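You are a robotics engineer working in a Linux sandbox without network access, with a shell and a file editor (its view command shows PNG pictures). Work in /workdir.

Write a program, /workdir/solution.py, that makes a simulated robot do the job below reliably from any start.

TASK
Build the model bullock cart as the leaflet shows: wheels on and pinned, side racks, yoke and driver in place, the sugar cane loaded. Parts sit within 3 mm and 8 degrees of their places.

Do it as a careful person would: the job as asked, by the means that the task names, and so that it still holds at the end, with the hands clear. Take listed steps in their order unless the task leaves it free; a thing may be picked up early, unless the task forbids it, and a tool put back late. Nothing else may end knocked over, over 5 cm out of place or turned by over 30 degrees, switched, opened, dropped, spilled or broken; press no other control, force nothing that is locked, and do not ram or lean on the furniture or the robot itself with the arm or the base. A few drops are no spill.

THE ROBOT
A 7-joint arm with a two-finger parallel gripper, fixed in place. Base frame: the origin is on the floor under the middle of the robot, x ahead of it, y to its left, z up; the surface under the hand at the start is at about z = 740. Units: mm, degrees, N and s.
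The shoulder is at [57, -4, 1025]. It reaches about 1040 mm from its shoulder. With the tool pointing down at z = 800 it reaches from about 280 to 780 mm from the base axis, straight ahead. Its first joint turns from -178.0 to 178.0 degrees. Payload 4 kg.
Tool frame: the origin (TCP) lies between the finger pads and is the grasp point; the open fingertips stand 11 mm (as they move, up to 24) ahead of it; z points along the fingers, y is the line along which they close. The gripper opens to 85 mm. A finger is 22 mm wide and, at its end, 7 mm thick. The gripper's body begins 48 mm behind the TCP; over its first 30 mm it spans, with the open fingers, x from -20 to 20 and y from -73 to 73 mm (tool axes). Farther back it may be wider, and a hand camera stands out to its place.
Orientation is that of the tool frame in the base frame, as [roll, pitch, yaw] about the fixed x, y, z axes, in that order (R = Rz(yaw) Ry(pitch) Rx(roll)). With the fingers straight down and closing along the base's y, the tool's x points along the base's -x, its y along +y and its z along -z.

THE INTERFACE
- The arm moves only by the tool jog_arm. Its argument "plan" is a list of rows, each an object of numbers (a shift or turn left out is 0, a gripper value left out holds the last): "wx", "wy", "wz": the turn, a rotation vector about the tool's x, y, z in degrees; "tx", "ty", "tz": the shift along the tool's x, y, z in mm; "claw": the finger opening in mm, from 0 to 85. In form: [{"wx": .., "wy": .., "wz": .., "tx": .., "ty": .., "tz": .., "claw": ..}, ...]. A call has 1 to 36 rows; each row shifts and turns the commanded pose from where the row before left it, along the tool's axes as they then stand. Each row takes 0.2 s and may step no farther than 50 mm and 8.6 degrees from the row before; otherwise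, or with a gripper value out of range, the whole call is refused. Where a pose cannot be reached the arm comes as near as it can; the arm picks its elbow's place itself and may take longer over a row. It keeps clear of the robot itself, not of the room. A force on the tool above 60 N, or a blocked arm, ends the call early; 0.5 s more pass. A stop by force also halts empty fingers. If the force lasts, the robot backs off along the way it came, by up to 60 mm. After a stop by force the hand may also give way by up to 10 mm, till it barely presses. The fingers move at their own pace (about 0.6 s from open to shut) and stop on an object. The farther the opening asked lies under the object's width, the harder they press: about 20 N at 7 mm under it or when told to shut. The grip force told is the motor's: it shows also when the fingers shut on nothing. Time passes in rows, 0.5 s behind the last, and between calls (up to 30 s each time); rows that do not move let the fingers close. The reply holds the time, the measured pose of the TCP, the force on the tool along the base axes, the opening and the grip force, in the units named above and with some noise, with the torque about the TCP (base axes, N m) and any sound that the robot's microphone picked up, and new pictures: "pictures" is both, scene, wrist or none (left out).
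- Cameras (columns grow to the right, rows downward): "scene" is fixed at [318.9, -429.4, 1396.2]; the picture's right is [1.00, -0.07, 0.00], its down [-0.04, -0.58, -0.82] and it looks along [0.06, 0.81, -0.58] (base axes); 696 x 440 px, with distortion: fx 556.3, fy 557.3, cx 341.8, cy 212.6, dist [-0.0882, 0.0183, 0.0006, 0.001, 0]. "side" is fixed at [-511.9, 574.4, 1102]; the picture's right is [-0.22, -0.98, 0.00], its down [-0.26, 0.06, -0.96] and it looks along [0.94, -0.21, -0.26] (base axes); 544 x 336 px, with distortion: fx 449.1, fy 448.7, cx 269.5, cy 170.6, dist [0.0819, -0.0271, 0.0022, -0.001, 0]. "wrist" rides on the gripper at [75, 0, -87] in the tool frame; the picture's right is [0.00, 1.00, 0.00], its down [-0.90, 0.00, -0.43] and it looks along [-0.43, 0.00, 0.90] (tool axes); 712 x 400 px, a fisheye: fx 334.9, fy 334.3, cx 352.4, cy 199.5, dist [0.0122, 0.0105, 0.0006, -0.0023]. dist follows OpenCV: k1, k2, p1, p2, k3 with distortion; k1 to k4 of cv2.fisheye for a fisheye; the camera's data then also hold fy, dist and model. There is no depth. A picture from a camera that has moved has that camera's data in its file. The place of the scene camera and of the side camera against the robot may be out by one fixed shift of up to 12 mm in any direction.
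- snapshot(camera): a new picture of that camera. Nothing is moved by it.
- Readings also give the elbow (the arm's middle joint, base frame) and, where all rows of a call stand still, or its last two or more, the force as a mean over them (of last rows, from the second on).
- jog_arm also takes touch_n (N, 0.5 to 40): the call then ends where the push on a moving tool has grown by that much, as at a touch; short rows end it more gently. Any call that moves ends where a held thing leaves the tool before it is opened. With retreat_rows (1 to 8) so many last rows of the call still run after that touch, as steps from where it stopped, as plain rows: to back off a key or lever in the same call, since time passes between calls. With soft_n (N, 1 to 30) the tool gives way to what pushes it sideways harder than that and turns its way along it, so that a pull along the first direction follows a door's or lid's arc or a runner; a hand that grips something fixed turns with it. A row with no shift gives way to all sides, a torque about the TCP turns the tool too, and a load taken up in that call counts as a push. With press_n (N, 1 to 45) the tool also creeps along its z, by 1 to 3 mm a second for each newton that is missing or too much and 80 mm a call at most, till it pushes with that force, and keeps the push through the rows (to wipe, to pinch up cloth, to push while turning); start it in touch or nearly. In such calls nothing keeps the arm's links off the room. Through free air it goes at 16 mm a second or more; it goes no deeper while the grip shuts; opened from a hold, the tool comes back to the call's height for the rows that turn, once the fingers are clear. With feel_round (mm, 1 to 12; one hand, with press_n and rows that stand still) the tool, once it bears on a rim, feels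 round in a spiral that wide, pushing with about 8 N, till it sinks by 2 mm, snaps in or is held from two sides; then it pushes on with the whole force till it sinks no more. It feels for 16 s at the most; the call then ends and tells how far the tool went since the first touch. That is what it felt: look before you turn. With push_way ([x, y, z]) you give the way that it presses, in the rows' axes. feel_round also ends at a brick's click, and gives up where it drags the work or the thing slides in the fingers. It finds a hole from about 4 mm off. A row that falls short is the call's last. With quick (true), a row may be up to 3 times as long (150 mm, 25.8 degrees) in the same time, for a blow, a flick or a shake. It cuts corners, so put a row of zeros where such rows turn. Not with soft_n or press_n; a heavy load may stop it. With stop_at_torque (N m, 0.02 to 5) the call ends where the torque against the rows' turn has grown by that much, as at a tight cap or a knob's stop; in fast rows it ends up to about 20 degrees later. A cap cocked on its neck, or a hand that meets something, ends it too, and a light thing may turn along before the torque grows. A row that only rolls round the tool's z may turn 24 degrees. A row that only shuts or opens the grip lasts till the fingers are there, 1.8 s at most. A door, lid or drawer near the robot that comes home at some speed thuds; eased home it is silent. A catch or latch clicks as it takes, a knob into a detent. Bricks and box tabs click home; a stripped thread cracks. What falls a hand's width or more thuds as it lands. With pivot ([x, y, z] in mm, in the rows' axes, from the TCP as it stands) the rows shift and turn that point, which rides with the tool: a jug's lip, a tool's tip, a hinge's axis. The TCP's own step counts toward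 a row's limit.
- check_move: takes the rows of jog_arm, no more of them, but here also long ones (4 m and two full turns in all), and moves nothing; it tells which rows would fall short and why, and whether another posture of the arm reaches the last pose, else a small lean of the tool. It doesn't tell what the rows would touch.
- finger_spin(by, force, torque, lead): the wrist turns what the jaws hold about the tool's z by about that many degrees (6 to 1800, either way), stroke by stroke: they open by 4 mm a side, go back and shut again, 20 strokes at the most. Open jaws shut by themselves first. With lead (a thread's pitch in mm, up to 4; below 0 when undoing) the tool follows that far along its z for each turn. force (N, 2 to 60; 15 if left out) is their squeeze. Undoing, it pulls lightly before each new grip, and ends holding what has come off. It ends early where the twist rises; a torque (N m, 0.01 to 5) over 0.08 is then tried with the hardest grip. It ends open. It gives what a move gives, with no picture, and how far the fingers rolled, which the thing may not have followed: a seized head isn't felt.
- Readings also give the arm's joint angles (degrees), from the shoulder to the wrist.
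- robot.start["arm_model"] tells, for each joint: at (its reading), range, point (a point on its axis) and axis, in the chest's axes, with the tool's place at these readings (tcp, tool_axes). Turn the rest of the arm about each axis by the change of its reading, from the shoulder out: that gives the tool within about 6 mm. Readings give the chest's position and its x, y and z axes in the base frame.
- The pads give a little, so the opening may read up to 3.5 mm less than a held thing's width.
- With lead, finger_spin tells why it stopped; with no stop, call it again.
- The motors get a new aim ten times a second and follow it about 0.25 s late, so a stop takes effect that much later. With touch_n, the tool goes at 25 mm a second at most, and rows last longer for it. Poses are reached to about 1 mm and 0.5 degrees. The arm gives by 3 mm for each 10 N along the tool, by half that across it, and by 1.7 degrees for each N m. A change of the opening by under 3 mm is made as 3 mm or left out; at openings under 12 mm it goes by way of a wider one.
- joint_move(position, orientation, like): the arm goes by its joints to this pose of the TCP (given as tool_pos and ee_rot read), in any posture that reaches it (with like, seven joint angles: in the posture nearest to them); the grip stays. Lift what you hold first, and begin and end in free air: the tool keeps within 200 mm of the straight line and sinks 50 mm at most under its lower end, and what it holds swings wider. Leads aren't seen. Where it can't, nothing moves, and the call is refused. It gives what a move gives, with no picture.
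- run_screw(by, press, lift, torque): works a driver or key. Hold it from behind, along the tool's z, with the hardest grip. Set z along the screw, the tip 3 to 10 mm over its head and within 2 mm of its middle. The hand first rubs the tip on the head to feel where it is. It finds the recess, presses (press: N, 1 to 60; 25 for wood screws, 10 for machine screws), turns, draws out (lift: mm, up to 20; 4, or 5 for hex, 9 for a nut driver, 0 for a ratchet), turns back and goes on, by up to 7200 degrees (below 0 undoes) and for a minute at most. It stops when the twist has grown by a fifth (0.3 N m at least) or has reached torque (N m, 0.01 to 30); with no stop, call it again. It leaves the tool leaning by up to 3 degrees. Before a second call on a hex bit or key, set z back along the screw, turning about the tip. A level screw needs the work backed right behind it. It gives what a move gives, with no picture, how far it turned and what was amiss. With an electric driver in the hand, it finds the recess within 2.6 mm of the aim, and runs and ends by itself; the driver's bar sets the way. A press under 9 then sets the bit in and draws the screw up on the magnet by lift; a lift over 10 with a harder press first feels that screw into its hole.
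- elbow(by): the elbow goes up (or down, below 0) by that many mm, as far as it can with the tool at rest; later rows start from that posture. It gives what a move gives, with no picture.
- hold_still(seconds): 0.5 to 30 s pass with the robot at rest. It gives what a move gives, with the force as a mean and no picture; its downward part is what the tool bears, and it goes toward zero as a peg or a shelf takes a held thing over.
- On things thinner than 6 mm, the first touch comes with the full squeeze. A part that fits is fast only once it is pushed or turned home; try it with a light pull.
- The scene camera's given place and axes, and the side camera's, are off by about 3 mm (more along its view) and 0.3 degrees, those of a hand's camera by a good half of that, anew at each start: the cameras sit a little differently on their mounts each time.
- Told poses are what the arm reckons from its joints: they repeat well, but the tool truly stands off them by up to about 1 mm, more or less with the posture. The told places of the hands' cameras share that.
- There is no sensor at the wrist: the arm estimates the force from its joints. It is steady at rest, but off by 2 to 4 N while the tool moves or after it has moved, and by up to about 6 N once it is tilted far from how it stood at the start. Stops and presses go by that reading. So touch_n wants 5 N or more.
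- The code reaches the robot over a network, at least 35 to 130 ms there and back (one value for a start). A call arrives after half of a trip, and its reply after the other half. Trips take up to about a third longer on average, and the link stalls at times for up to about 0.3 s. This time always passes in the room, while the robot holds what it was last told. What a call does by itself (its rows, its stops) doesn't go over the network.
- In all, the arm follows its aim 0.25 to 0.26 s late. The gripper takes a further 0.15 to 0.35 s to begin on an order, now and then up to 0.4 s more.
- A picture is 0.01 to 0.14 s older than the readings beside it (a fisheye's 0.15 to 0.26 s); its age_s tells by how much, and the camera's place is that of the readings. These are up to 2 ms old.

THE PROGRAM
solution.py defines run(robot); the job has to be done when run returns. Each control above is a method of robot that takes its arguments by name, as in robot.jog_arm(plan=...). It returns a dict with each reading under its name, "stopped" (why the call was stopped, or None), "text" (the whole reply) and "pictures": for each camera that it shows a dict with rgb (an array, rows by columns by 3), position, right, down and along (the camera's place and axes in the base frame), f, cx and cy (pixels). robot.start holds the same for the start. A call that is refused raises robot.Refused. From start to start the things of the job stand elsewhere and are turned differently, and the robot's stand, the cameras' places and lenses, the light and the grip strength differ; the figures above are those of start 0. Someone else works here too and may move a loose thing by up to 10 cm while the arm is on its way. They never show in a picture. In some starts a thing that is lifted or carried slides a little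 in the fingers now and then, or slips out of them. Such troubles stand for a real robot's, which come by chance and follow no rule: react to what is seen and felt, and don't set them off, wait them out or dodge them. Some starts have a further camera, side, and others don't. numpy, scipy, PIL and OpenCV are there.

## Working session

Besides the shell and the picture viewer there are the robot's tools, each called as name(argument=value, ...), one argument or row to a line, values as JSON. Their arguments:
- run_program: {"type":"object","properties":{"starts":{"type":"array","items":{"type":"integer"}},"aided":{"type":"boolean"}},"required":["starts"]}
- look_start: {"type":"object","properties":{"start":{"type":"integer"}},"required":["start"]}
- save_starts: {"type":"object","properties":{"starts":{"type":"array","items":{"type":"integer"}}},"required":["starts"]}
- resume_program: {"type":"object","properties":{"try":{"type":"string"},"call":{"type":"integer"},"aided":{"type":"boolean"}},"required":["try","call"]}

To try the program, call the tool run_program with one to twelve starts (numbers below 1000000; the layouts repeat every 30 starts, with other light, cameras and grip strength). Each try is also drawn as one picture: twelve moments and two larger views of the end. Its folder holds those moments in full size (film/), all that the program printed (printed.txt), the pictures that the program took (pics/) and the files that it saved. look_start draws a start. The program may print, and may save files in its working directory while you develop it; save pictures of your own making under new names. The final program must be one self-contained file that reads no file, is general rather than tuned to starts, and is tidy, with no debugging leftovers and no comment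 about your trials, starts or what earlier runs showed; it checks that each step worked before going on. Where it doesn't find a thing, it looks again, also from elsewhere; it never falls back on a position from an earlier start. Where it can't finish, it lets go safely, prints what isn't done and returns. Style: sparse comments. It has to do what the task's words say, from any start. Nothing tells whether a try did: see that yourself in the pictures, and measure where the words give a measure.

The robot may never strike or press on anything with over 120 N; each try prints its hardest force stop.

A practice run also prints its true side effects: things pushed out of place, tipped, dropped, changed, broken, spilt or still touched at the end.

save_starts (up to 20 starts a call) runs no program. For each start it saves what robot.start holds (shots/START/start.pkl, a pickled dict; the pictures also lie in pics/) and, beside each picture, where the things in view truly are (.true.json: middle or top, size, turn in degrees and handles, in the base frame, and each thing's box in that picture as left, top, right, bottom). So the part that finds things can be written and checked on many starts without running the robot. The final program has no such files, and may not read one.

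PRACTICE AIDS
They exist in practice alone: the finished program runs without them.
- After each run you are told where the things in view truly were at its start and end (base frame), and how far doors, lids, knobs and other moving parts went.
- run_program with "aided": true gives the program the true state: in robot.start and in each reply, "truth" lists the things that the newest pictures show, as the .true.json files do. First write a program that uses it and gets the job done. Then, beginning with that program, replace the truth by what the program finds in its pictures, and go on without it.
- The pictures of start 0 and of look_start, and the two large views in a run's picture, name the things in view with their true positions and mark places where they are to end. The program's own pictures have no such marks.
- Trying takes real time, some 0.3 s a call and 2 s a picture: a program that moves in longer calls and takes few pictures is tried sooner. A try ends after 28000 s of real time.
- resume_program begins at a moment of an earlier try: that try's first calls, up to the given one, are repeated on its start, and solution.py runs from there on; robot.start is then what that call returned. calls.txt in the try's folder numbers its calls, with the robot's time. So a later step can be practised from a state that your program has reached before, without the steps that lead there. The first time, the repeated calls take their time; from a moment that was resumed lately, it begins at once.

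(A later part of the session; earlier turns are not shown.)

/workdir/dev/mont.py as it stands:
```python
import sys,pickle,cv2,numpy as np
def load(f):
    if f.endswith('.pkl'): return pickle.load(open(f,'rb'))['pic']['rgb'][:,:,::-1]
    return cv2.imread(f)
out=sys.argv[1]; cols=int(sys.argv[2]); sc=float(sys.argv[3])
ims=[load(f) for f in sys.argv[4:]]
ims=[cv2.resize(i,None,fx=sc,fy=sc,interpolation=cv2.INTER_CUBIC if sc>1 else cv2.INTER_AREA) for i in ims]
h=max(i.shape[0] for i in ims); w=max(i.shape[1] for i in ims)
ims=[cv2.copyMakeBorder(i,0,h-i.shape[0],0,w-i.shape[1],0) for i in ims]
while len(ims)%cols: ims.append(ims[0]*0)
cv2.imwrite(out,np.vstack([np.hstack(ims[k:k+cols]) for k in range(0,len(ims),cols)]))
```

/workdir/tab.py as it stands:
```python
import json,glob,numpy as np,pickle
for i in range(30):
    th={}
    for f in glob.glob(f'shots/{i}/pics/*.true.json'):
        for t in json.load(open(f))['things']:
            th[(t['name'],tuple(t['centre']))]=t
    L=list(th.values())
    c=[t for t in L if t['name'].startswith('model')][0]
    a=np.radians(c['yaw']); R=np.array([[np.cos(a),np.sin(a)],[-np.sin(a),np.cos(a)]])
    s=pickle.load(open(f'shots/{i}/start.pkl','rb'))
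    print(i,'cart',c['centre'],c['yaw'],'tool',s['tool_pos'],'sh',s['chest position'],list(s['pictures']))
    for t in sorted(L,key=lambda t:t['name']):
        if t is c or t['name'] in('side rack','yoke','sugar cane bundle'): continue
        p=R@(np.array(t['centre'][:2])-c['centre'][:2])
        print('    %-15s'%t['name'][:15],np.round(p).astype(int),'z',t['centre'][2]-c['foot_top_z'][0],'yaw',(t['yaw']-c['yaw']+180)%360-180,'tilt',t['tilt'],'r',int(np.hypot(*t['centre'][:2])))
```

View /workdir/pics/m.png

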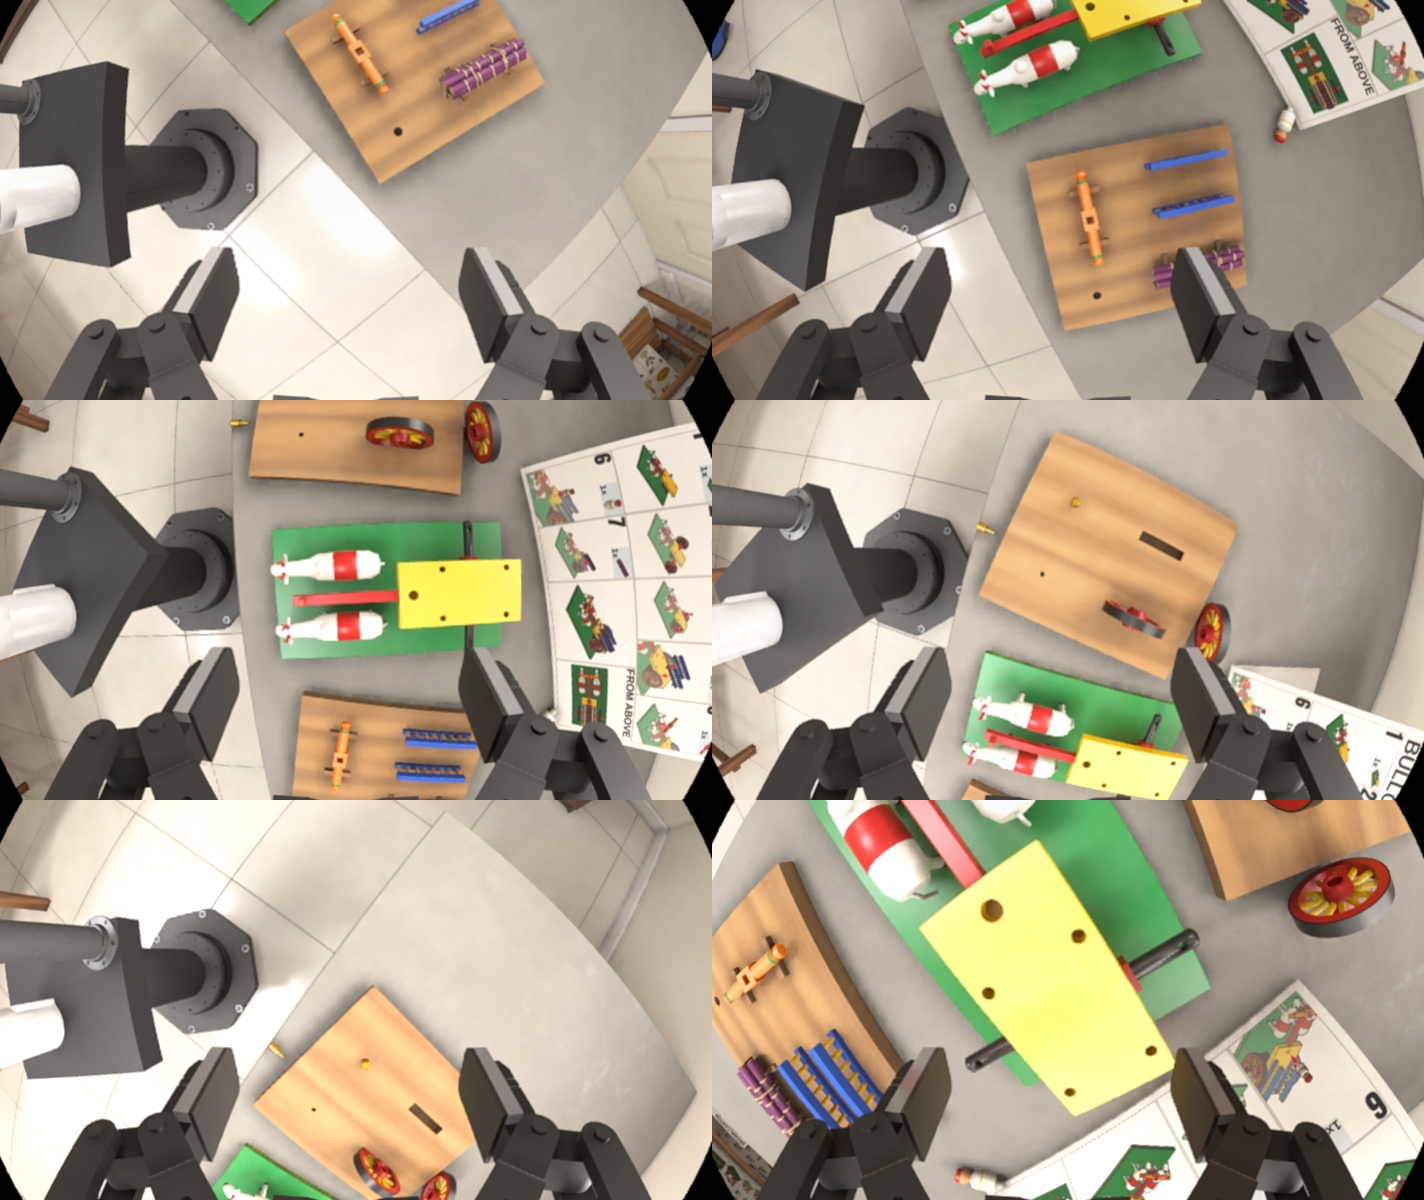

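View /workdir/pics/m2.png

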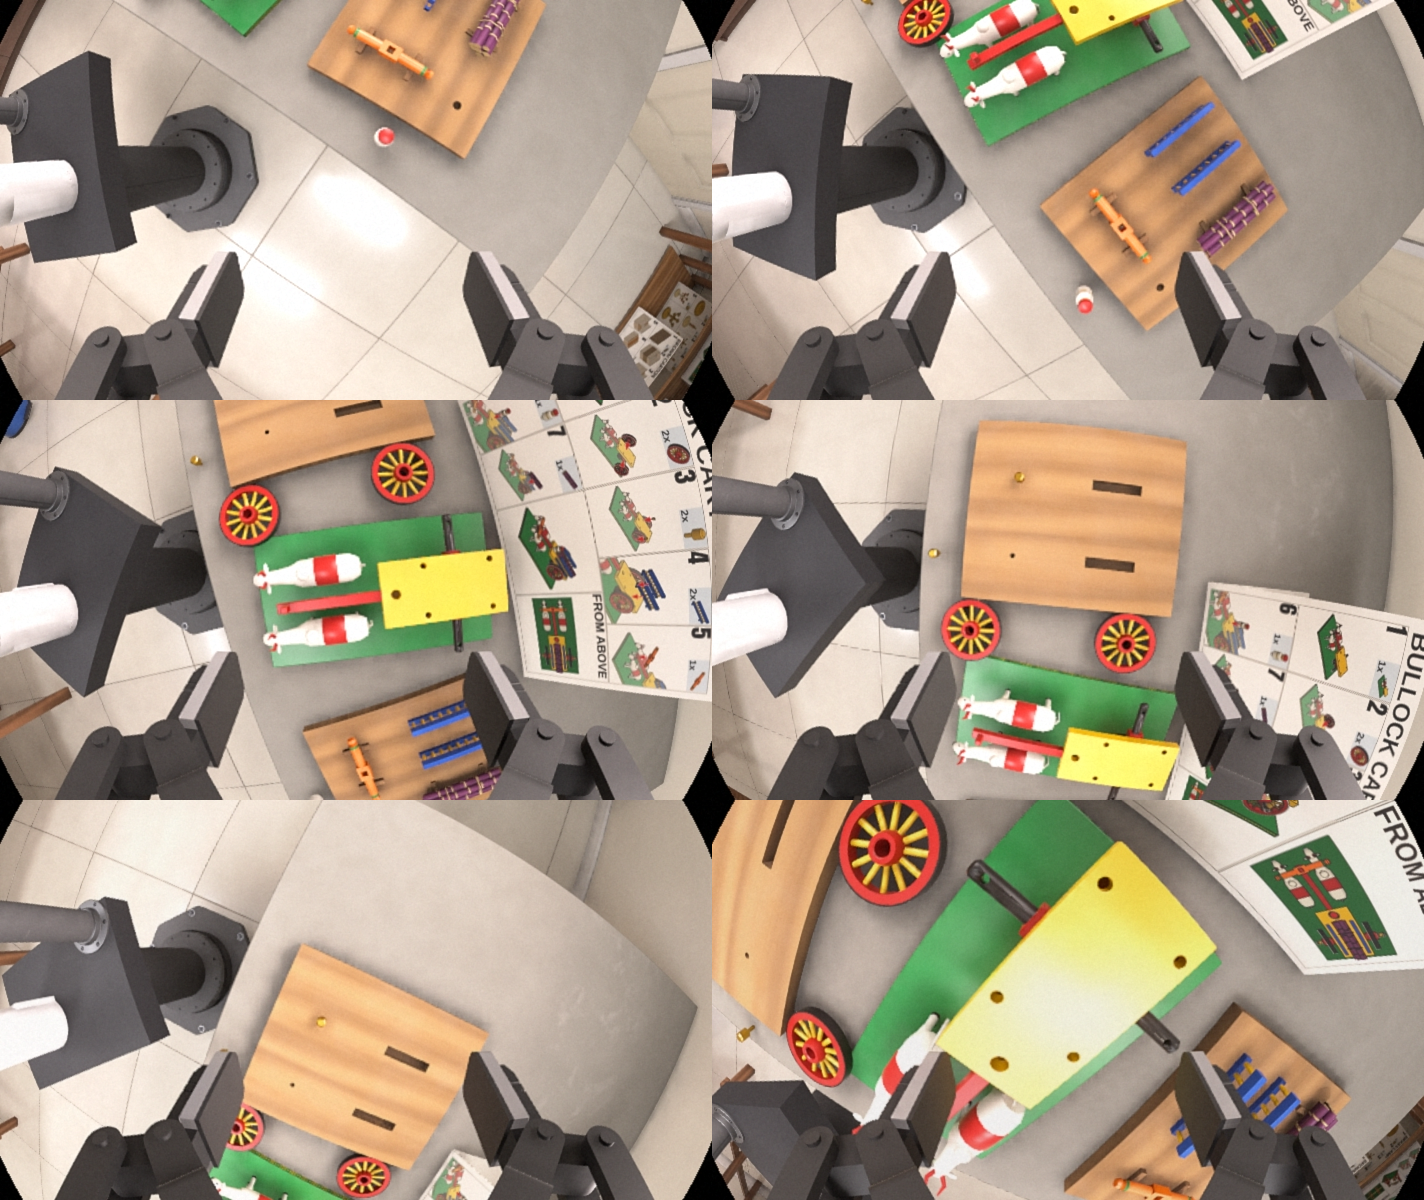

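```bash
cd /workdir && python dev/mont.py pics/m.png 2 1 runs/007_start{10,12,28}/survey{1,3}.pkl && ls runs/007_start{4,6,10,28} | tr '\n' ' ' && python tab.py | head -150
```

```text
runs/007_start10: cal0.pkl cal1.pkl cal2.pkl calls.txt film film.png near_bundle_7_0.pkl near_bundle_7_1.pkl near_doll_5_0.pkl near_doll_5_1.pkl near_doll_5_2.pkl near_pin_0_0.pkl near_pin_0_1.pkl near_pin_0_2.pkl near_pin_3_0.pkl near_pin_3_1.pkl near_pin_3_2.pkl near_rack_4_0.pkl near_rack_4_1.pkl near_wheel_1_0.pkl near_wheel_1_1.pkl near_wheel_1_2.pkl near_wheel_2_0.pkl near_wheel_2_1.pkl near_wheel_2_2.pkl near_yoke_6_0.pkl near_yoke_6_1.pkl pics printed.txt solution.py survey0.pkl survey1.pkl survey2.pkl survey3.pkl survey4.pkl  runs/007_start28: cal0.pkl cal1.pkl cal2.pkl calls.txt film film.png near_bundle_6_0.pkl near_bundle_6_1.pkl near_doll_7_0.pkl near_doll_7_1.pkl near_doll_7_2.pkl near_pin_0_0.pkl near_pin_0_1.pkl near_pin_0_2.pkl near_pin_2_0.pkl near_pin_2_1.pkl near_pin_2_2.pkl near_rack_4_0.pkl near_rack_4_1.pkl near_wheel_1_0.pkl near_wheel_1_1.pkl near_wheel_1_2.pkl near_wheel_3_0.pkl near_wheel_3_1.pkl near_wheel_3_2.pkl near_yoke_5_0.pkl near_yoke_5_1.pkl pics printed.txt solution.py survey0.pkl survey1.pkl survey2.pkl survey3.pkl survey4.pkl  runs/007_start4: cal0.pkl cal1.pkl cal2.pkl calls.txt film film.png near_bundle_7_0.pkl near_bundle_7_1.pkl near_doll_4_0.pkl near_doll_4_1.pkl near_doll_4_2.pkl near_pin_0_0.pkl near_pin_0_1.pkl near_pin_0_2.pkl near_pin_1_0.pkl near_pin_1_1.pkl near_pin_1_2.pkl near_rack_5_0.pkl near_rack_5_1.pkl near_wheel_2_0.pkl near_wheel_2_1.pkl near_wheel_2_2.pkl near_wheel_3_0.pkl near_wheel_3_1.pkl near_wheel_3_2.pkl near_yoke_6_0.pkl near_yoke_6_1.pkl pics printed.txt solution.py survey0.pkl survey1.pkl survey2.pkl survey3.pkl survey4.pkl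  runs/007_start6: cal0.pkl cal1.pkl cal2.pkl calls.txt film film.png near_bundle_5_0.pkl near_bundle_5_1.pkl near_doll_7_0.pkl near_doll_7_1.pkl near_doll_7_2.pkl near_pin_0_0.pkl near_pin_0_1.pkl near_pin_0_2.pkl near_pin_1_0.pkl near_pin_1_1.pkl near_pin_1_2.pkl near_rack_4_0.pkl near_rack_4_1.pkl near_wheel_2_0.pkl near_wheel_2_1.pkl near_wheel_2_2.pkl near_wheel_3_0.pkl near_wheel_3_1.pkl near_wheel_3_2.pkl near_yoke_6_0.pkl near_yoke_6_1.pkl pics printed.txt solution.py survey0.pkl survey1.pkl survey2.pkl survey3.pkl survey4.pkl 0 cart [358.0, 360.0, 786.0] -48.0 tool [424.6, 89.4, 1107.8] sh [0.2, -0.2, 1024.8] ['scene', 'wrist', 'side']
    brass linch pin [-340  -80] z 20.0 yaw 3.0 tilt 0 r 563
    brass linch pin [-130  208] z 14.0 yaw -6.0 tilt 0 r 732
    cart wheel      [-312 -169] z 42.0 yaw 62.0 tilt 34 r 479
    cart wheel      [-247   50] z 48.0 yaw 3.0 tilt 1 r 621
    driver doll     [ 245 -128] z 30.0 yaw 128.0 tilt 0 r 436
    load board      [297  38] z 14.0 yaw 10.0 tilt 0 r 607
1 cart [411.0, 376.0, 786.0] -48.0 tool [437.0, 143.3, 1095.6] sh [-0.1, 0.1, 1024.8] ['scene', 'wrist', 'side']
    brass linch pin [-317  -78] z 20.0 yaw 3.0 tilt 0 r 576
    brass linch pin [-121 -141] z 14.0 yaw 24.0 tilt 0 r 434
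    cart wheel      [-323   47] z 48.0 yaw 3.0 tilt 1 r 686
    cart wheel      [-143   13] z 42.0 yaw -173.0 tilt 11 r 588
    driver doll     [124  57] z 30.0 yaw -98.0 tilt 0 r 625
    load board      [324  26] z 14.0 yaw 2.0 tilt 0 r 664
2 cart [396.0, 424.0, 786.0] -45.0 tool [261.3, 380.0, 1038.5] sh [0.1, -0.0, 1024.7] ['scene', 'wrist', 'side']
    brass linch pin [-325  -85] z 20.0 yaw 0.0 tilt 0 r 603
    brass linch pin [-124  -83] z 14.0 yaw 107.0 tilt 0 r 516
    cart wheel      [-271 -180] z 42.0 yaw 87.0 tilt 11 r 494
    cart wheel      [-124   41] z 42.0 yaw 8.0 tilt 11 r 637
    driver doll     [114 -32] z 30.0 yaw 76.0 tilt 0 r 556
    wheel board     [-286  -10] z 10.0 yaw 0.0 tilt 0 r 646
3 cart [552.0, 321.0, 786.0] -29.0 tool [230.8, 398.2, 1003.3] sh [0.1, -0.1, 1024.8] ['scene', 'wrist', 'side']
    brass linch pin [-365   29] z 20.0 yaw -16.0 tilt 0 r 578
    brass linch pin [-291  -94] z 14.0 yaw 27.0 tilt 0 r 455
    cart wheel      [-330  150] z 48.0 yaw -16.0 tilt 1 r 698
    cart wheel      [-197  -62] z 42.0 yaw 171.0 tilt 11 r 503
    driver doll     [ 126 -210] z 30.0 yaw 118.0 tilt 0 r 565
    wheel board     [-305   90] z 10.0 yaw -16.0 tilt 0 r 639
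4 cart [466.0, 413.0, 786.0] -45.0 tool [69.0, 369.8, 1079.5] sh [-0.1, 0.1, 1024.9] ['scene', 'wrist', 'side']
    brass linch pin [-313  -92] z 20.0 yaw -8.0 tilt 0 r 596
    brass linch pin [-249 -197] z 6.0 yaw 172.0 tilt 90 r 474
    cart wheel      [-204  128] z 42.0 yaw -81.0 tilt 11 r 767
    cart wheel      [-195   17] z 48.0 yaw -8.0 tilt 1 r 657
    driver doll     [228 244] z 11.0 yaw 41.0 tilt 90 r 905
    wheel board     [-262  -24] z 10.0 yaw -8.0 tilt 0 r 638
5 cart [526.0, 304.0, 786.0] -41.0 tool [338.5, 310.8, 1049.1] sh [0.1, 0.0, 1024.8] ['scene', 'wrist', 'side']
    brass linch pin [-362  -59] z 20.0 yaw 1.0 tilt 0 r 541
    brass linch pin [  70 -189] z 14.0 yaw 104.0 tilt 0 r 469
    cart wheel      [-364   67] z 48.0 yaw 1.0 tilt 1 r 662
    cart wheel      [-154 -144] z 42.0 yaw 165.0 tilt 11 r 432
    driver doll     [ 308 -159] z 30.0 yaw -13.0 tilt 0 r 654
    wheel board     [-323   16] z 10.0 yaw 1.0 tilt 0 r 603
6 cart [449.0, 411.0, 786.0] -52.0 tool [320.4, 329.9, 1008.6] sh [0.0, 0.0, 1024.8] ['scene', 'wrist', 'side']
    brass linch pin [-315 -103] z 20.0 yaw 10.0 tilt 0 r 620
    brass linch pin [-332 -202] z 6.0 yaw -172.0 tilt 90 r 554
    cart wheel      [-337   21] z 48.0 yaw 10.0 tilt 1 r 735
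    cart wheel      [-148   94] z 42.0 yaw -172.0 tilt 11 r 727
    driver doll     [ 288 -149] z 11.0 yaw -157.0 tilt 90 r 517
    wheel board     [-289  -22] z 10.0 yaw 10.0 tilt 0 r 674
7 cart [441.0, 428.0, 786.0] -45.0 tool [417.7, 95.1, 1099.4] sh [-0.2, -0.0, 1024.8] ['scene', 'wrist', 'side']
    brass linch pin [-354  -70] z 20.0 yaw 0.0 tilt 0 r 644
    brass linch pin [-172    9] z 14.0 yaw -33.0 tilt 0 r 644
    cart wheel      [-482  136] z 42.0 yaw 151.0 tilt 56 r 887
    cart wheel      [-179 -125] z 42.0 yaw -165.0 tilt 34 r 517
    driver doll     [412 -40] z 30.0 yaw 134.0 tilt 0 r 712
    load board      [262  18] z 14.0 yaw 11.0 tilt 0 r 688
8 cart [398.0, 408.0, 786.0] -39.0 tool [52.9, 372.4, 1079.7] sh [-0.0, 0.1, 1024.9] ['scene', 'wrist', 'side']
    brass linch pin [-344  -39] z 20.0 yaw -6.0 tilt 0 r 603
    brass linch pin [-148  -35] z 14.0 yaw 137.0 tilt 0 r 541
    cart wheel      [-331   86] z 48.0 yaw -6.0 tilt 1 r 710
    cart wheel      [-289 -149] z 42.0 yaw -64.0 tilt 11 r 480
    driver doll     [439 152] z 12.0 yaw 8.0 tilt 90 r 871
    wheel board     [-297   31] z 10.0 yaw -6.0 tilt 0 r 646
9 cart [362.0, 391.0, 786.0] -45.0 tool [443.5, 120.8, 1010.7] sh [-0.2, -0.2, 1024.5] ['scene', 'wrist', 'side']
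    brass linch pin [-306 -103] z 20.0 yaw -2.0 tilt 0 r 539
    brass linch pin [ -65 -190] z 14.0 yaw -53.0 tilt 0 r 353
    cart wheel      [-513  101] z 42.0 yaw -159.0 tilt 11 r 828
    cart wheel      [-202   19] z 48.0 yaw -2.0 tilt 1 r 594
    driver doll     [431  16] z 30.0 yaw -55.0 tilt 0 r 684
    load board      [286 -13] z 14.0 yaw 0.0 tilt 0 r 583
10 cart [325.0, 424.0, 786.0] -45.0 tool [71.8, 453.9, 1026.3] sh [-0.1, 0.1, 1024.8] ['scene', 'wrist', 'side']
    brass linch pin [-320  -87] z 20.0 yaw 4.0 tilt 0 r 590
    brass linch pin [112 -72] z 14.0 yaw 104.0 tilt 0 r 459
    cart wheel      [-329   39] z 48.0 yaw 4.0 tilt 1 r 694
    cart wheel      [ -60 -170] z 15.0 yaw 90.0 tilt 102 r 382
    driver doll     [ 187 -172] z 30.0 yaw -41.0 tilt 0 r 376
    wheel board     [-286   -8] z 10.0 yaw 4.0 tilt 0 r 630
11 cart [393.0, 400.0, 786.0] -42.0 tool [290.2, 356.7, 1000.7] sh [0.1, -0.0, 1024.6] ['scene', 'wrist', 'side']
    brass linch pin [-343  -48] z 20.0 yaw -3.0 tilt 0 r 603
    brass linch pin [-158 -149] z 14.0 yaw 127.0 tilt 0 r 432
    cart wheel      [-140   42] z 42.0 yaw 143.0 tilt 11 r 613
    cart wheel      [-298 -137] z 42.0 yaw 64.0 tilt 56 r 503
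    driver doll     [ 286 -157] z 11.0 yaw 6.0 tilt 90 r 509
    load board      [276  29] z 14.0 yaw -3.0 tilt 0 r 660
    wheel board     [-300   25] z 10.0 yaw -3.0 tilt 0 r 646
12 cart [469.0, 429.0, 786.0] -41.0 tool [412.3, 198.0, 1069.0] sh [0.1, 0.1, 1024.7] ['scene', 'wrist', 'side']
    brass linch pin [-331  -99] z 20.0 yaw 3.0 tilt 0 r 591
    brass linch pin [-166  163] z 14.0 yaw -61.0 tilt 0 r 800
    cart wheel      [-338   26] z 48.0 yaw 3.0 tilt 1 r 708
    cart wheel      [-337  281] z 42.0 yaw -100.0 tilt 11 r 949
    driver doll     [128 -72] z 30.0 yaw -59.0 tilt 0 r 594
    load board      [287 -37] z 14.0 yaw -6.0 tilt 0 r 694
13 cart [474.0, 393.0, 786.0] -50.0 tool [216.2, 405.6, 1002.1] sh [0.1, 0.2, 1024.8] ['scene', 'wrist', 'side']
    brass linch pin [-345  -98] z 20.0 yaw 5.0 tilt 0 r 619
    brass linch pin [-124  -66] z 14.0 yaw -158.0 tilt 0 r 563
    cart wheel      [-526   43] z 42.0 yaw -159.0 tilt 56 r 841
    cart wheel      [-189 -159] z 42.0 yaw -83.0 tilt 11 r 493
    driver doll     [ 193 -151] z 30.0 yaw 10.0 tilt 0 r 504
    wheel board     [-312  -20] z 10.0 yaw 5.0 tilt 0 r 670
14 cart [467.0, 354.0, 786.0] -45.0 tool [378.7, 260.7, 1044.5] sh [-0.0, -0.1, 1024.6] ['scene', 'wrist', 'side']
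    brass linch pin [-325  -86] z 20.0 yaw 0.0 tilt 0 r 552
    brass linch pin [-506   57] z 14.0 yaw 178.0 tilt 0 r 766
    cart wheel      [-325   40] z 48.0 yaw 0.0 tilt 1 r 667
    cart wheel      [-136   -9] z 42.0 yaw -141.0 tilt 10 r 574
    driver doll     [119 143] z 30.0 yaw -1.0 tilt 0 r 750
    wheel board     [-285  -11] z 10.0 yaw 0.0 tilt 0 r 605
15 cart [448.0, 289.0, 786.0] -55.0 tool [537.3, -82.0, 1019.5] sh [-0.0, -0.1, 1024.7] ['scene', 'wrist', 'side']
    brass linch pin [-339 -137] z 20.0 yaw 10.0 tilt 0 r 507
    brass linch pin [-142 -130] z 14.0 yaw -47.0 tilt 0 r 420
    cart wheel      [-361  -13] z 48.0 yaw 10.0 tilt 1 r 621
    cart wheel      [-166   68] z 12.0 yaw 94.0 tilt 90 r 618
    driver doll     [418   6] z 30.0 yaw 68.0 tilt 0 r 694
    load board      [249  43] z 14.0 yaw 10.0 tilt 0 r 635
16 cart [438.0, 417.0, 786.0] -43.0 tool [286.9, 359.1, 1098.4] sh [0.1, -0.1, 1024.8] ['scene', 'wrist', 'side']
    brass linch pin [-362  -63] z 20.0 yaw 1.0 tilt 0 r 631
    brass linch pin [-124   91] z 14.0 yaw 56.0 tilt 0 r 699
    cart wheel      [-168  -39] z 42.0 yaw 42.0 tilt 11 r 579
    cart wheel      [-397  267] z 42.0 yaw -137.0 tilt 79 r 942
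    driver doll     [416 -18] z 30.0 yaw 167.0 tilt 0 r 739
17 cart [497.0, 364.0, 786.0] -46.0 tool [455.1, 64.8, 1034.7] sh [-0.0, 0.1, 1024.8] ['scene', 'wrist', 'side']
    brass linch pin [-316  -61] z 20.0 yaw 7.0 tilt 0 r 596
    brass linch pin [-99 182] z 14.0 yaw -9.0 tilt 0 r 792
    cart wheel      [-331   64] z 48.0 yaw 7.0 tilt 1 r 717
    cart wheel      [-305 -175] z 42.0 yaw 109.0 tilt 79 r 488
    driver doll     [ 191 -148] z 30.0 yaw 58.0 tilt 0 r 537
    load board      [310   5] z 14.0 yaw -2.0 tilt 0 r 730
18 cart [390.0, 400.0, 786.0] -39.0 tool [58.3, 371.6, 1105.6] sh [0.1, 0.1, 1024.6] ['scene', 'wrist', 'side']
    brass linch pin [-343  -28] z 20.0 yaw -6.0 tilt 0 r 603
    brass linch pin [-211  215] z 14.0 yaw 167.0 tilt 0 r 787
    cart wheel      [-492    5] z 42.0 yaw -30.0 tilt 11 r 713
    cart wheel      [-230   87] z 48.0 yaw -6.0 tilt 1 r 667
    driver doll     [ 407 -158] z 12.0 yaw -100.0 tilt 90 r 607
19 cart [358.0, 446.0, 786.0] -46.0 tool [417.9, 190.7, 1065.0] sh [0.0, -0.2, 1024.7] ['scene', 'wrist', 'side']
    brass linch pin [-325  -82] z 20.0 yaw 0.0 tilt 0 r 627
    brass linch pin [-130  -57] z 14.0 yaw 63.0 tilt 0 r 549
    cart wheel      [-152 -162] z 42.0 yaw 129.0 tilt 11 r 463
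    cart wheel      [-141  152] z 42.0 yaw -180.0 tilt 146 r 750
    driver doll     [123 -25] z 30.0 yaw -107.0 tilt 0 r 545
    load board      [294  25] z 14.0 yaw 1.0 tilt 0 r 632
20 cart [467.0, 271.0, 786.0] -53.0 tool [422.1, -9.1, 1069.7] sh [-0.0, -0.1, 1024.8] ['scene', 'wrist', 'side']
    brass linch pin [-320 -122] z 20.0 yaw 8.0 tilt 0 r 486
    brass linch pin [-336  213] z 14.0 yaw 178.0 tilt 0 r 796
    cart wheel      [-155  120] z 42.0 yaw 8.0 tilt 11 r 661
    cart wheel      [-162 -208] z 42.0 yaw 125.0 tilt 11 r 341
    driver doll     [139  -5] z 11.0 yaw -100.0 tilt 90 r 569
    load board      [286  31] z 14.0 yaw 3.0 tilt 0 r 666
21 cart [517.0, 308.0, 786.0] -52.0 tool [519.9, 45.2, 1011.6] sh [0.2, 0.0, 1024.9] ['scene', 'wrist', 'side']
    brass linch pin [-330 -130] z 20.0 yaw 7.0 tilt 0 r 532
    brass linch pin [-212 -223] z 14.0 yaw 21.0 tilt 0 r 398
    cart wheel      [-121 -154] z 14.0 yaw 0.0 tilt 98 r 444
```

View /workdir/pics/m.png

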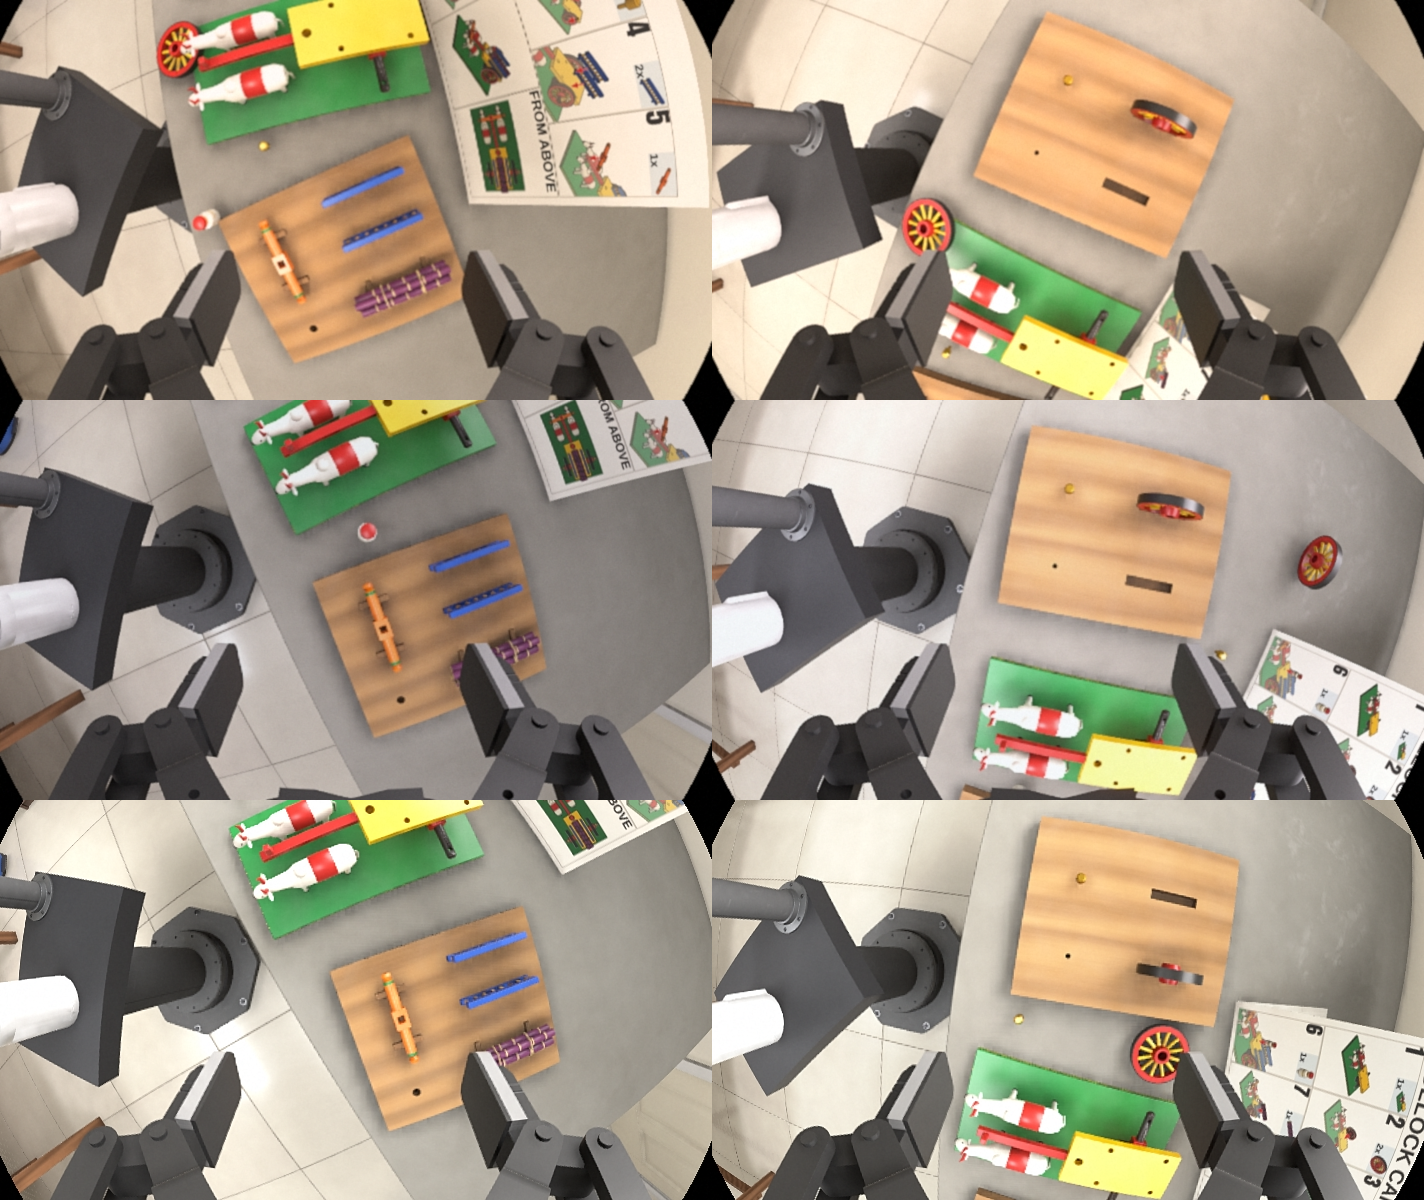

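```bash
cd /workdir && python -c "
import pickle
s=pickle.load(open('shots/0/start.pkl','rb'))
print({k:v for k,v in s.items() if k not in('pictures','text','arm_model')})
print(s['arm_model'])
print({k:v for k,v in s['pictures']['wrist'].items() if k!='rgb'})
for i in range(30):
    s=pickle.load(open(f'shots/{i}/start.pkl','rb')); print(i,s['joint angles'],s['ee_rot'],s['arm_model']['joints'][1]['point'] if 'joints' in s['arm_model'] else '')
"; head -c 600 runs/007_start2/calls.txt; python dev/mont.py pics/m.png 3 0.75 runs/007_start{2,4,6,21}/near_doll*.pkl
```

```text
{'stopped': None, 'time_s': 0.0, 'tool_pos': [424.6, 89.4, 1107.8], 'ee_rot': [-179.9, 0.0, -180.0], 'contact_force': [0.0, 0.0, 0.0], 'wrist_torque': [0.0, 0.0, 0.0], 'gripper_width': 85.3, 'gripper_force': 0.2, 'joint angles': [-38.2, 23.2, -77.0, 84.4, 22.6, 90.2, 142.4], 'elbow': [179.0, -107.0, 1414.1], 'chest position': [0.2, -0.2, 1024.8], 'chest axes': [[1.0, 0.0, 0.0], [0.0, 1.0, 0.0], [0.0, 0.0, 1.0]]}
{'at': [-38.24, 23.19, -77.0, 84.36, 22.6, 90.16, 142.39], 'range': [[-175.0, 175.0], [-126.0, 126.0], [-175.0, 175.0], [2.0, 145.0], [-175.0, 175.0], [-117.0, 117.0], [-175.0, 175.0]], 'point': [[60.0, 0.0, -128.4], [56.7, -4.2, 0.0], [117.8, -60.5, 193.4], [179.3, -107.1, 389.2], [340.8, 24.7, 392.1], [424.6, 89.5, 392.3], [424.5, 89.5, 224.9]], 'axis': [[0.0, 0.0, 1.0], [0.6189, 0.7854, 0.0], [-0.3094, 0.2438, -0.9192], [-0.5642, 0.731, 0.3838], [-0.7922, -0.6103, -0.0021], [-0.6103, 0.7922, -0.0006], [0.0002, 0.0009, 1.0]], 'slides': [False, False, False, False, False, False, False], 'tcp': [424.5, 89.4, 82.8], 'tool_axes': [[-1.0, -0.0001, 0.0002], [-0.0001, 1.0, -0.0009], [-0.0002, -0.0009, -1.0]]}
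{'position': array([ 348.6,   90.2, 1194.9]), 'right': array([-1.2e-03,  1.0e+00,  6.0e-04]), 'down': array([9.022e-01, 8.000e-04, 4.313e-01]), 'along': array([ 0.4313,  0.001 , -0.9022]), 'f': 334.9, 'cx': 352.4, 'cy': 199.5, 'fy': 334.3, 'dist': array([ 0.0122,  0.0105,  0.0006, -0.0023]), 'model': 'fisheye', 'age_s': 0.18}
0 [-38.2, 23.2, -77.0, 84.4, 22.6, 90.2, 142.4] [-179.9, 0.0, -180.0] 
1 [-22.9, 23.9, -66.4, 81.8, 21.8, 88.3, 137.7] [-179.9, 0.0, 180.0] 
2 [59.8, 17.5, -2.8, 87.0, 0.8, 75.6, 117.3] [-180.0, 0.0, -180.0] 
3 [65.5, 19.2, -1.5, 91.1, 0.5, 69.5, 112.9] [179.9, 0.0, -180.0] 
4 [88.1, 8.2, -0.4, 91.4, 0.0, 80.4, 91.5] [-180.0, 0.0, 179.9] 
5 [46.8, 15.4, -1.5, 87.9, 0.4, 76.7, 131.7] [-180.0, 0.0, 180.0] 
6 [51.1, 17.3, -0.6, 92.8, 0.2, 69.8, 128.2] [-180.0, 0.0, -180.0] 
7 [-39.0, 23.3, -78.8, 86.6, 22.9, 88.6, 140.6] [-180.0, 0.1, 180.0] 
8 [90.9, 8.6, 0.0, 90.9, 0.0, 80.6, 89.0] [-179.9, 0.0, 179.9] 
9 [-14.9, 20.3, -44.0, 94.7, 14.7, 71.0, 147.8] [180.0, 0.0, -180.0] 
10 [86.5, 21.1, -2.7, 84.0, 1.0, 74.9, 90.7] [180.0, 0.0, 180.0] 
11 [54.7, 18.4, -3.1, 93.0, 1.1, 68.7, 121.9] [180.0, 0.0, 180.0] 
12 [3.5, 16.0, -34.4, 86.4, 9.1, 80.3, 141.7] [179.9, 0.0, -180.0] 
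13 [66.9, 19.6, -2.6, 90.9, 0.9, 69.6, 110.3] [-180.0, 0.0, 180.0] 
14 [27.5, 15.6, -15.3, 89.1, 4.2, 75.8, 136.6] [180.0, 0.0, -180.0] 
15 [17.3, 29.0, 44.5, 80.1, -20.2, 79.0, -152.5] [-179.9, 0.0, -179.9] 
16 [60.2, 15.2, 3.7, 79.0, -1.0, 85.8, 123.4] [180.0, 0.0, -180.0] 
17 [-34.4, 25.3, -64.2, 91.5, 23.2, 77.9, 147.4] [-180.0, 0.0, 180.0] 
18 [88.6, 8.0, -1.7, 86.8, 0.2, 85.2, 89.8] [-180.0, 0.0, -179.9] 
19 [2.4, 16.5, -34.3, 86.6, 9.3, 79.9, 142.8] [-179.9, -0.1, 180.0] 
20 [118.0, -38.0, 78.0, 95.8, 37.1, 92.7, 138.9] [180.0, 0.1, -180.0] 
21 [-27.9, 32.7, -56.0, 83.2, 27.2, 78.3, 150.9] [179.9, 0.0, -179.9] 
22 [61.1, 18.2, 0.1, 91.5, -0.1, 70.2, 119.0] [179.9, 0.0, -180.0] 
23 [-43.4, 35.9, -89.2, 82.1, 36.1, 95.8, 138.7] [179.9, 0.0, -180.0] 
24 [50.9, 17.3, -0.7, 92.8, 0.2, 69.9, 128.3] [-180.0, 0.0, 179.9] 
25 [84.9, 7.6, -1.8, 88.4, 0.2, 84.1, 93.3] [-179.9, 0.0, -180.0] 
26 [16.9, 27.5, -22.3, 74.7, 10.3, 79.8, 141.2] [-180.0, 0.0, 180.0] 
27 [52.0, 21.7, 0.5, 86.4, -0.3, 72.0, 128.6] [-180.0, -0.1, -180.0] 
28 [4.2, 14.9, -29.8, 81.4, 7.4, 85.6, 146.2] [-180.0, 0.1, 180.0] 
29 [66.1, 24.9, -1.7, 82.0, 0.7, 73.1, 112.2] [180.0, 0.0, 180.0] 
1 1.0 s jog_arm
2 4.2 s jog_arm
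3 5.0 s jog_arm
4 5.0 s snapshot
5 7.4 s jog_arm
6 8.9 s jog_arm
7 8.9 s snapshot
8 10.5 s jog_arm
9 11.3 s jog_arm
10 11.4 s snapshot
11 13.0 s jog_arm
12 13.7 s jog_arm
13 13.8 s snapshot
14 15.4 s jog_arm
15 16.2 s jog_arm
16 16.2 s snapshot
17 18.4 s jog_arm
18 18.5 s snapshot
19 19.6 s jog_arm
20 19.7 s snapshot
21 20.8 s jog_arm
22 20.9 s snapshot
23 21.7 s jog_arm
24 21.7 s snapshot
25 22.7 s jog_arm
26 22.8 s snapshot
27 23.8 s jog_arm
28 23.9 s snapshot
29 26.2 s jog_arm
30 26.3 s snapshot
31 27.3 s jog_arm
32 27.3 s snapshot
33 28.5 s jog_arm
34 28.6 s
```

View /workdir/pics/m.png

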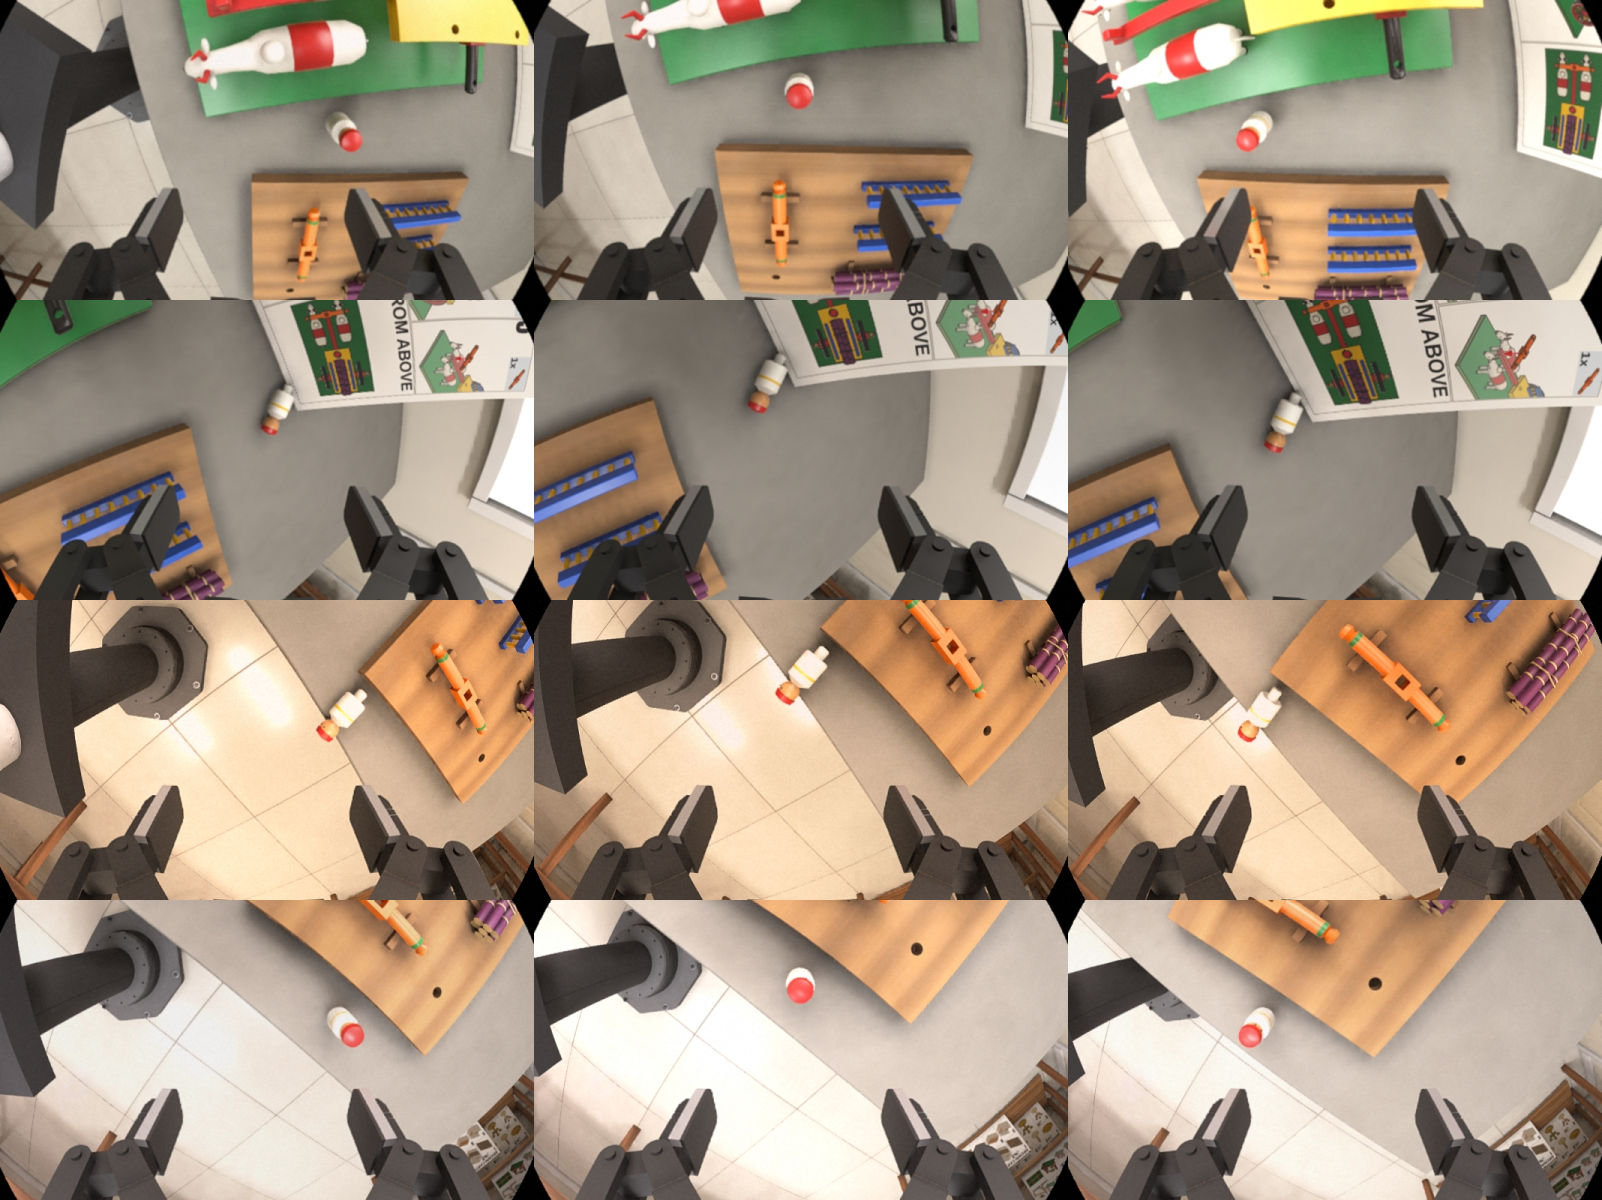

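```bash
cd /workdir && cat > dev/crop.py <<'E'
import sys,pickle,cv2,numpy as np
out,cols,sc=sys.argv[1],int(sys.argv[2]),float(sys.argv[3]); x0,y0,x1,y1=map(int,sys.argv[4].split(','))
ims=[cv2.resize(pickle.load(open(f,'rb'))['pic']['rgb'][y0:y1,x0:x1,::-1],None,fx=sc,fy=sc,interpolation=cv2.INTER_CUBIC) for f in sys.argv[5:]]
while len(ims)%cols: ims.append(ims[0]*0)
cv2.imwrite(out,np.vstack([np.hstack(ims[k:k+cols]) for k in range(0,len(ims),cols)]))
E
python dev/crop.py pics/m.png 4 1.3 202,40,502,400 runs/006_start0/{wheel1_d,wheel1_f,pin0_f,rack0_f,yoke_f,doll_d,doll_f,cane_b}.pkl
python -c "
import pickle,numpy as np,json,glob
for i in range(30):
    s=pickle.load(open(f'shots/{i}/start.pkl','rb')); c=s['pictures']['scene']; p=c['position']+c['along']*(740-c['position'][2])/c['along'][2]
    T=[t for f in glob.glob(f'shots/{i}/pics/*.true.json') for t in json.load(open(f))['things'] if t['name'].startswith('model')][0]
    print(round(np.degrees(np.arctan2(p[1],p[0])-np.arctan2(T['centre'][1],T['centre'][0]))),end=' ')
print()
for t in pickle.load(open('runs/007_start2/survey1.pkl','rb'))['truth']: print({k:v for k,v in t.items() if k!='box'})
"
```

```text
7 -5 -6 13 6 7 8 -2 7 5 6 -6 3 7 -4 -7 -2 -8 4 -9 2 -10 7 -6 4 7 -8 6 -5 8 
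{'name': 'model cart with bullocks', 'centre': [396.0, 424.0, 786.0], 'size': [176.0, 310.0, 92.0], 'yaw': -45.0, 'tilt': 0, 'foot_top_z': [740.0, 832.0]}
{'name': 'cart wheel', 'centre': [77.0, 488.0, 782.0], 'size': [24.0, 85.0, 85.0], 'yaw': 42.0, 'tilt': 11, 'foot_top_z': [732.0, 832.0]}
{'name': 'brass linch pin', 'centre': [106.0, 594.0, 760.0], 'size': [12.0, 12.0, 28.0], 'yaw': -45.0, 'tilt': 0, 'foot_top_z': [746.0, 774.0]}
{'name': 'cart wheel', 'centre': [337.0, 541.0, 782.0], 'size': [24.0, 85.0, 85.0], 'yaw': -37.0, 'tilt': 11, 'foot_top_z': [732.0, 832.0]}
{'name': 'brass linch pin', 'centre': [249.0, 453.0, 754.0], 'size': [12.0, 12.0, 28.0], 'yaw': 62.0, 'tilt': 0, 'foot_top_z': [740.0, 768.0]}
{'name': 'side rack', 'centre': [606.0, 308.0, 773.0], 'size': [8.0, 104.0, 46.0], 'yaw': -56.0, 'tilt': 0, 'foot_top_z': [750.0, 796.0]}
{'name': 'side rack', 'centre': [640.0, 258.0, 773.0], 'size': [8.0, 104.0, 46.0], 'yaw': -56.0, 'tilt': 0, 'foot_top_z': [750.0, 796.0]}
{'name': 'yoke', 'centre': [523.0, 190.0, 774.0], 'size': [120.0, 18.0, 13.0], 'yaw': -56.0, 'tilt': 0, 'foot_top_z': [768.0, 781.0]}
{'name': 'driver doll', 'centre': [454.0, 321.0, 770.0], 'size': [23.0, 23.0, 59.0], 'yaw': 31.0, 'tilt': 0, 'foot_top_z': [740.0, 799.0]}
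{'name': 'sugar cane bundle', 'centre': [684.0, 185.0, 780.0], 'size': [34.0, 128.0, 30.0], 'yaw': -56.0, 'tilt': 0, 'foot_top_z': [765.0, 795.0]}
{'name': 'load board', 'centre': [605.0, 204.0, 754.0], 'size': [240.0, 280.0, 28.0], 'yaw': -56.0, 'tilt': 0, 'foot_top_z': [740.0, 768.0]}
```

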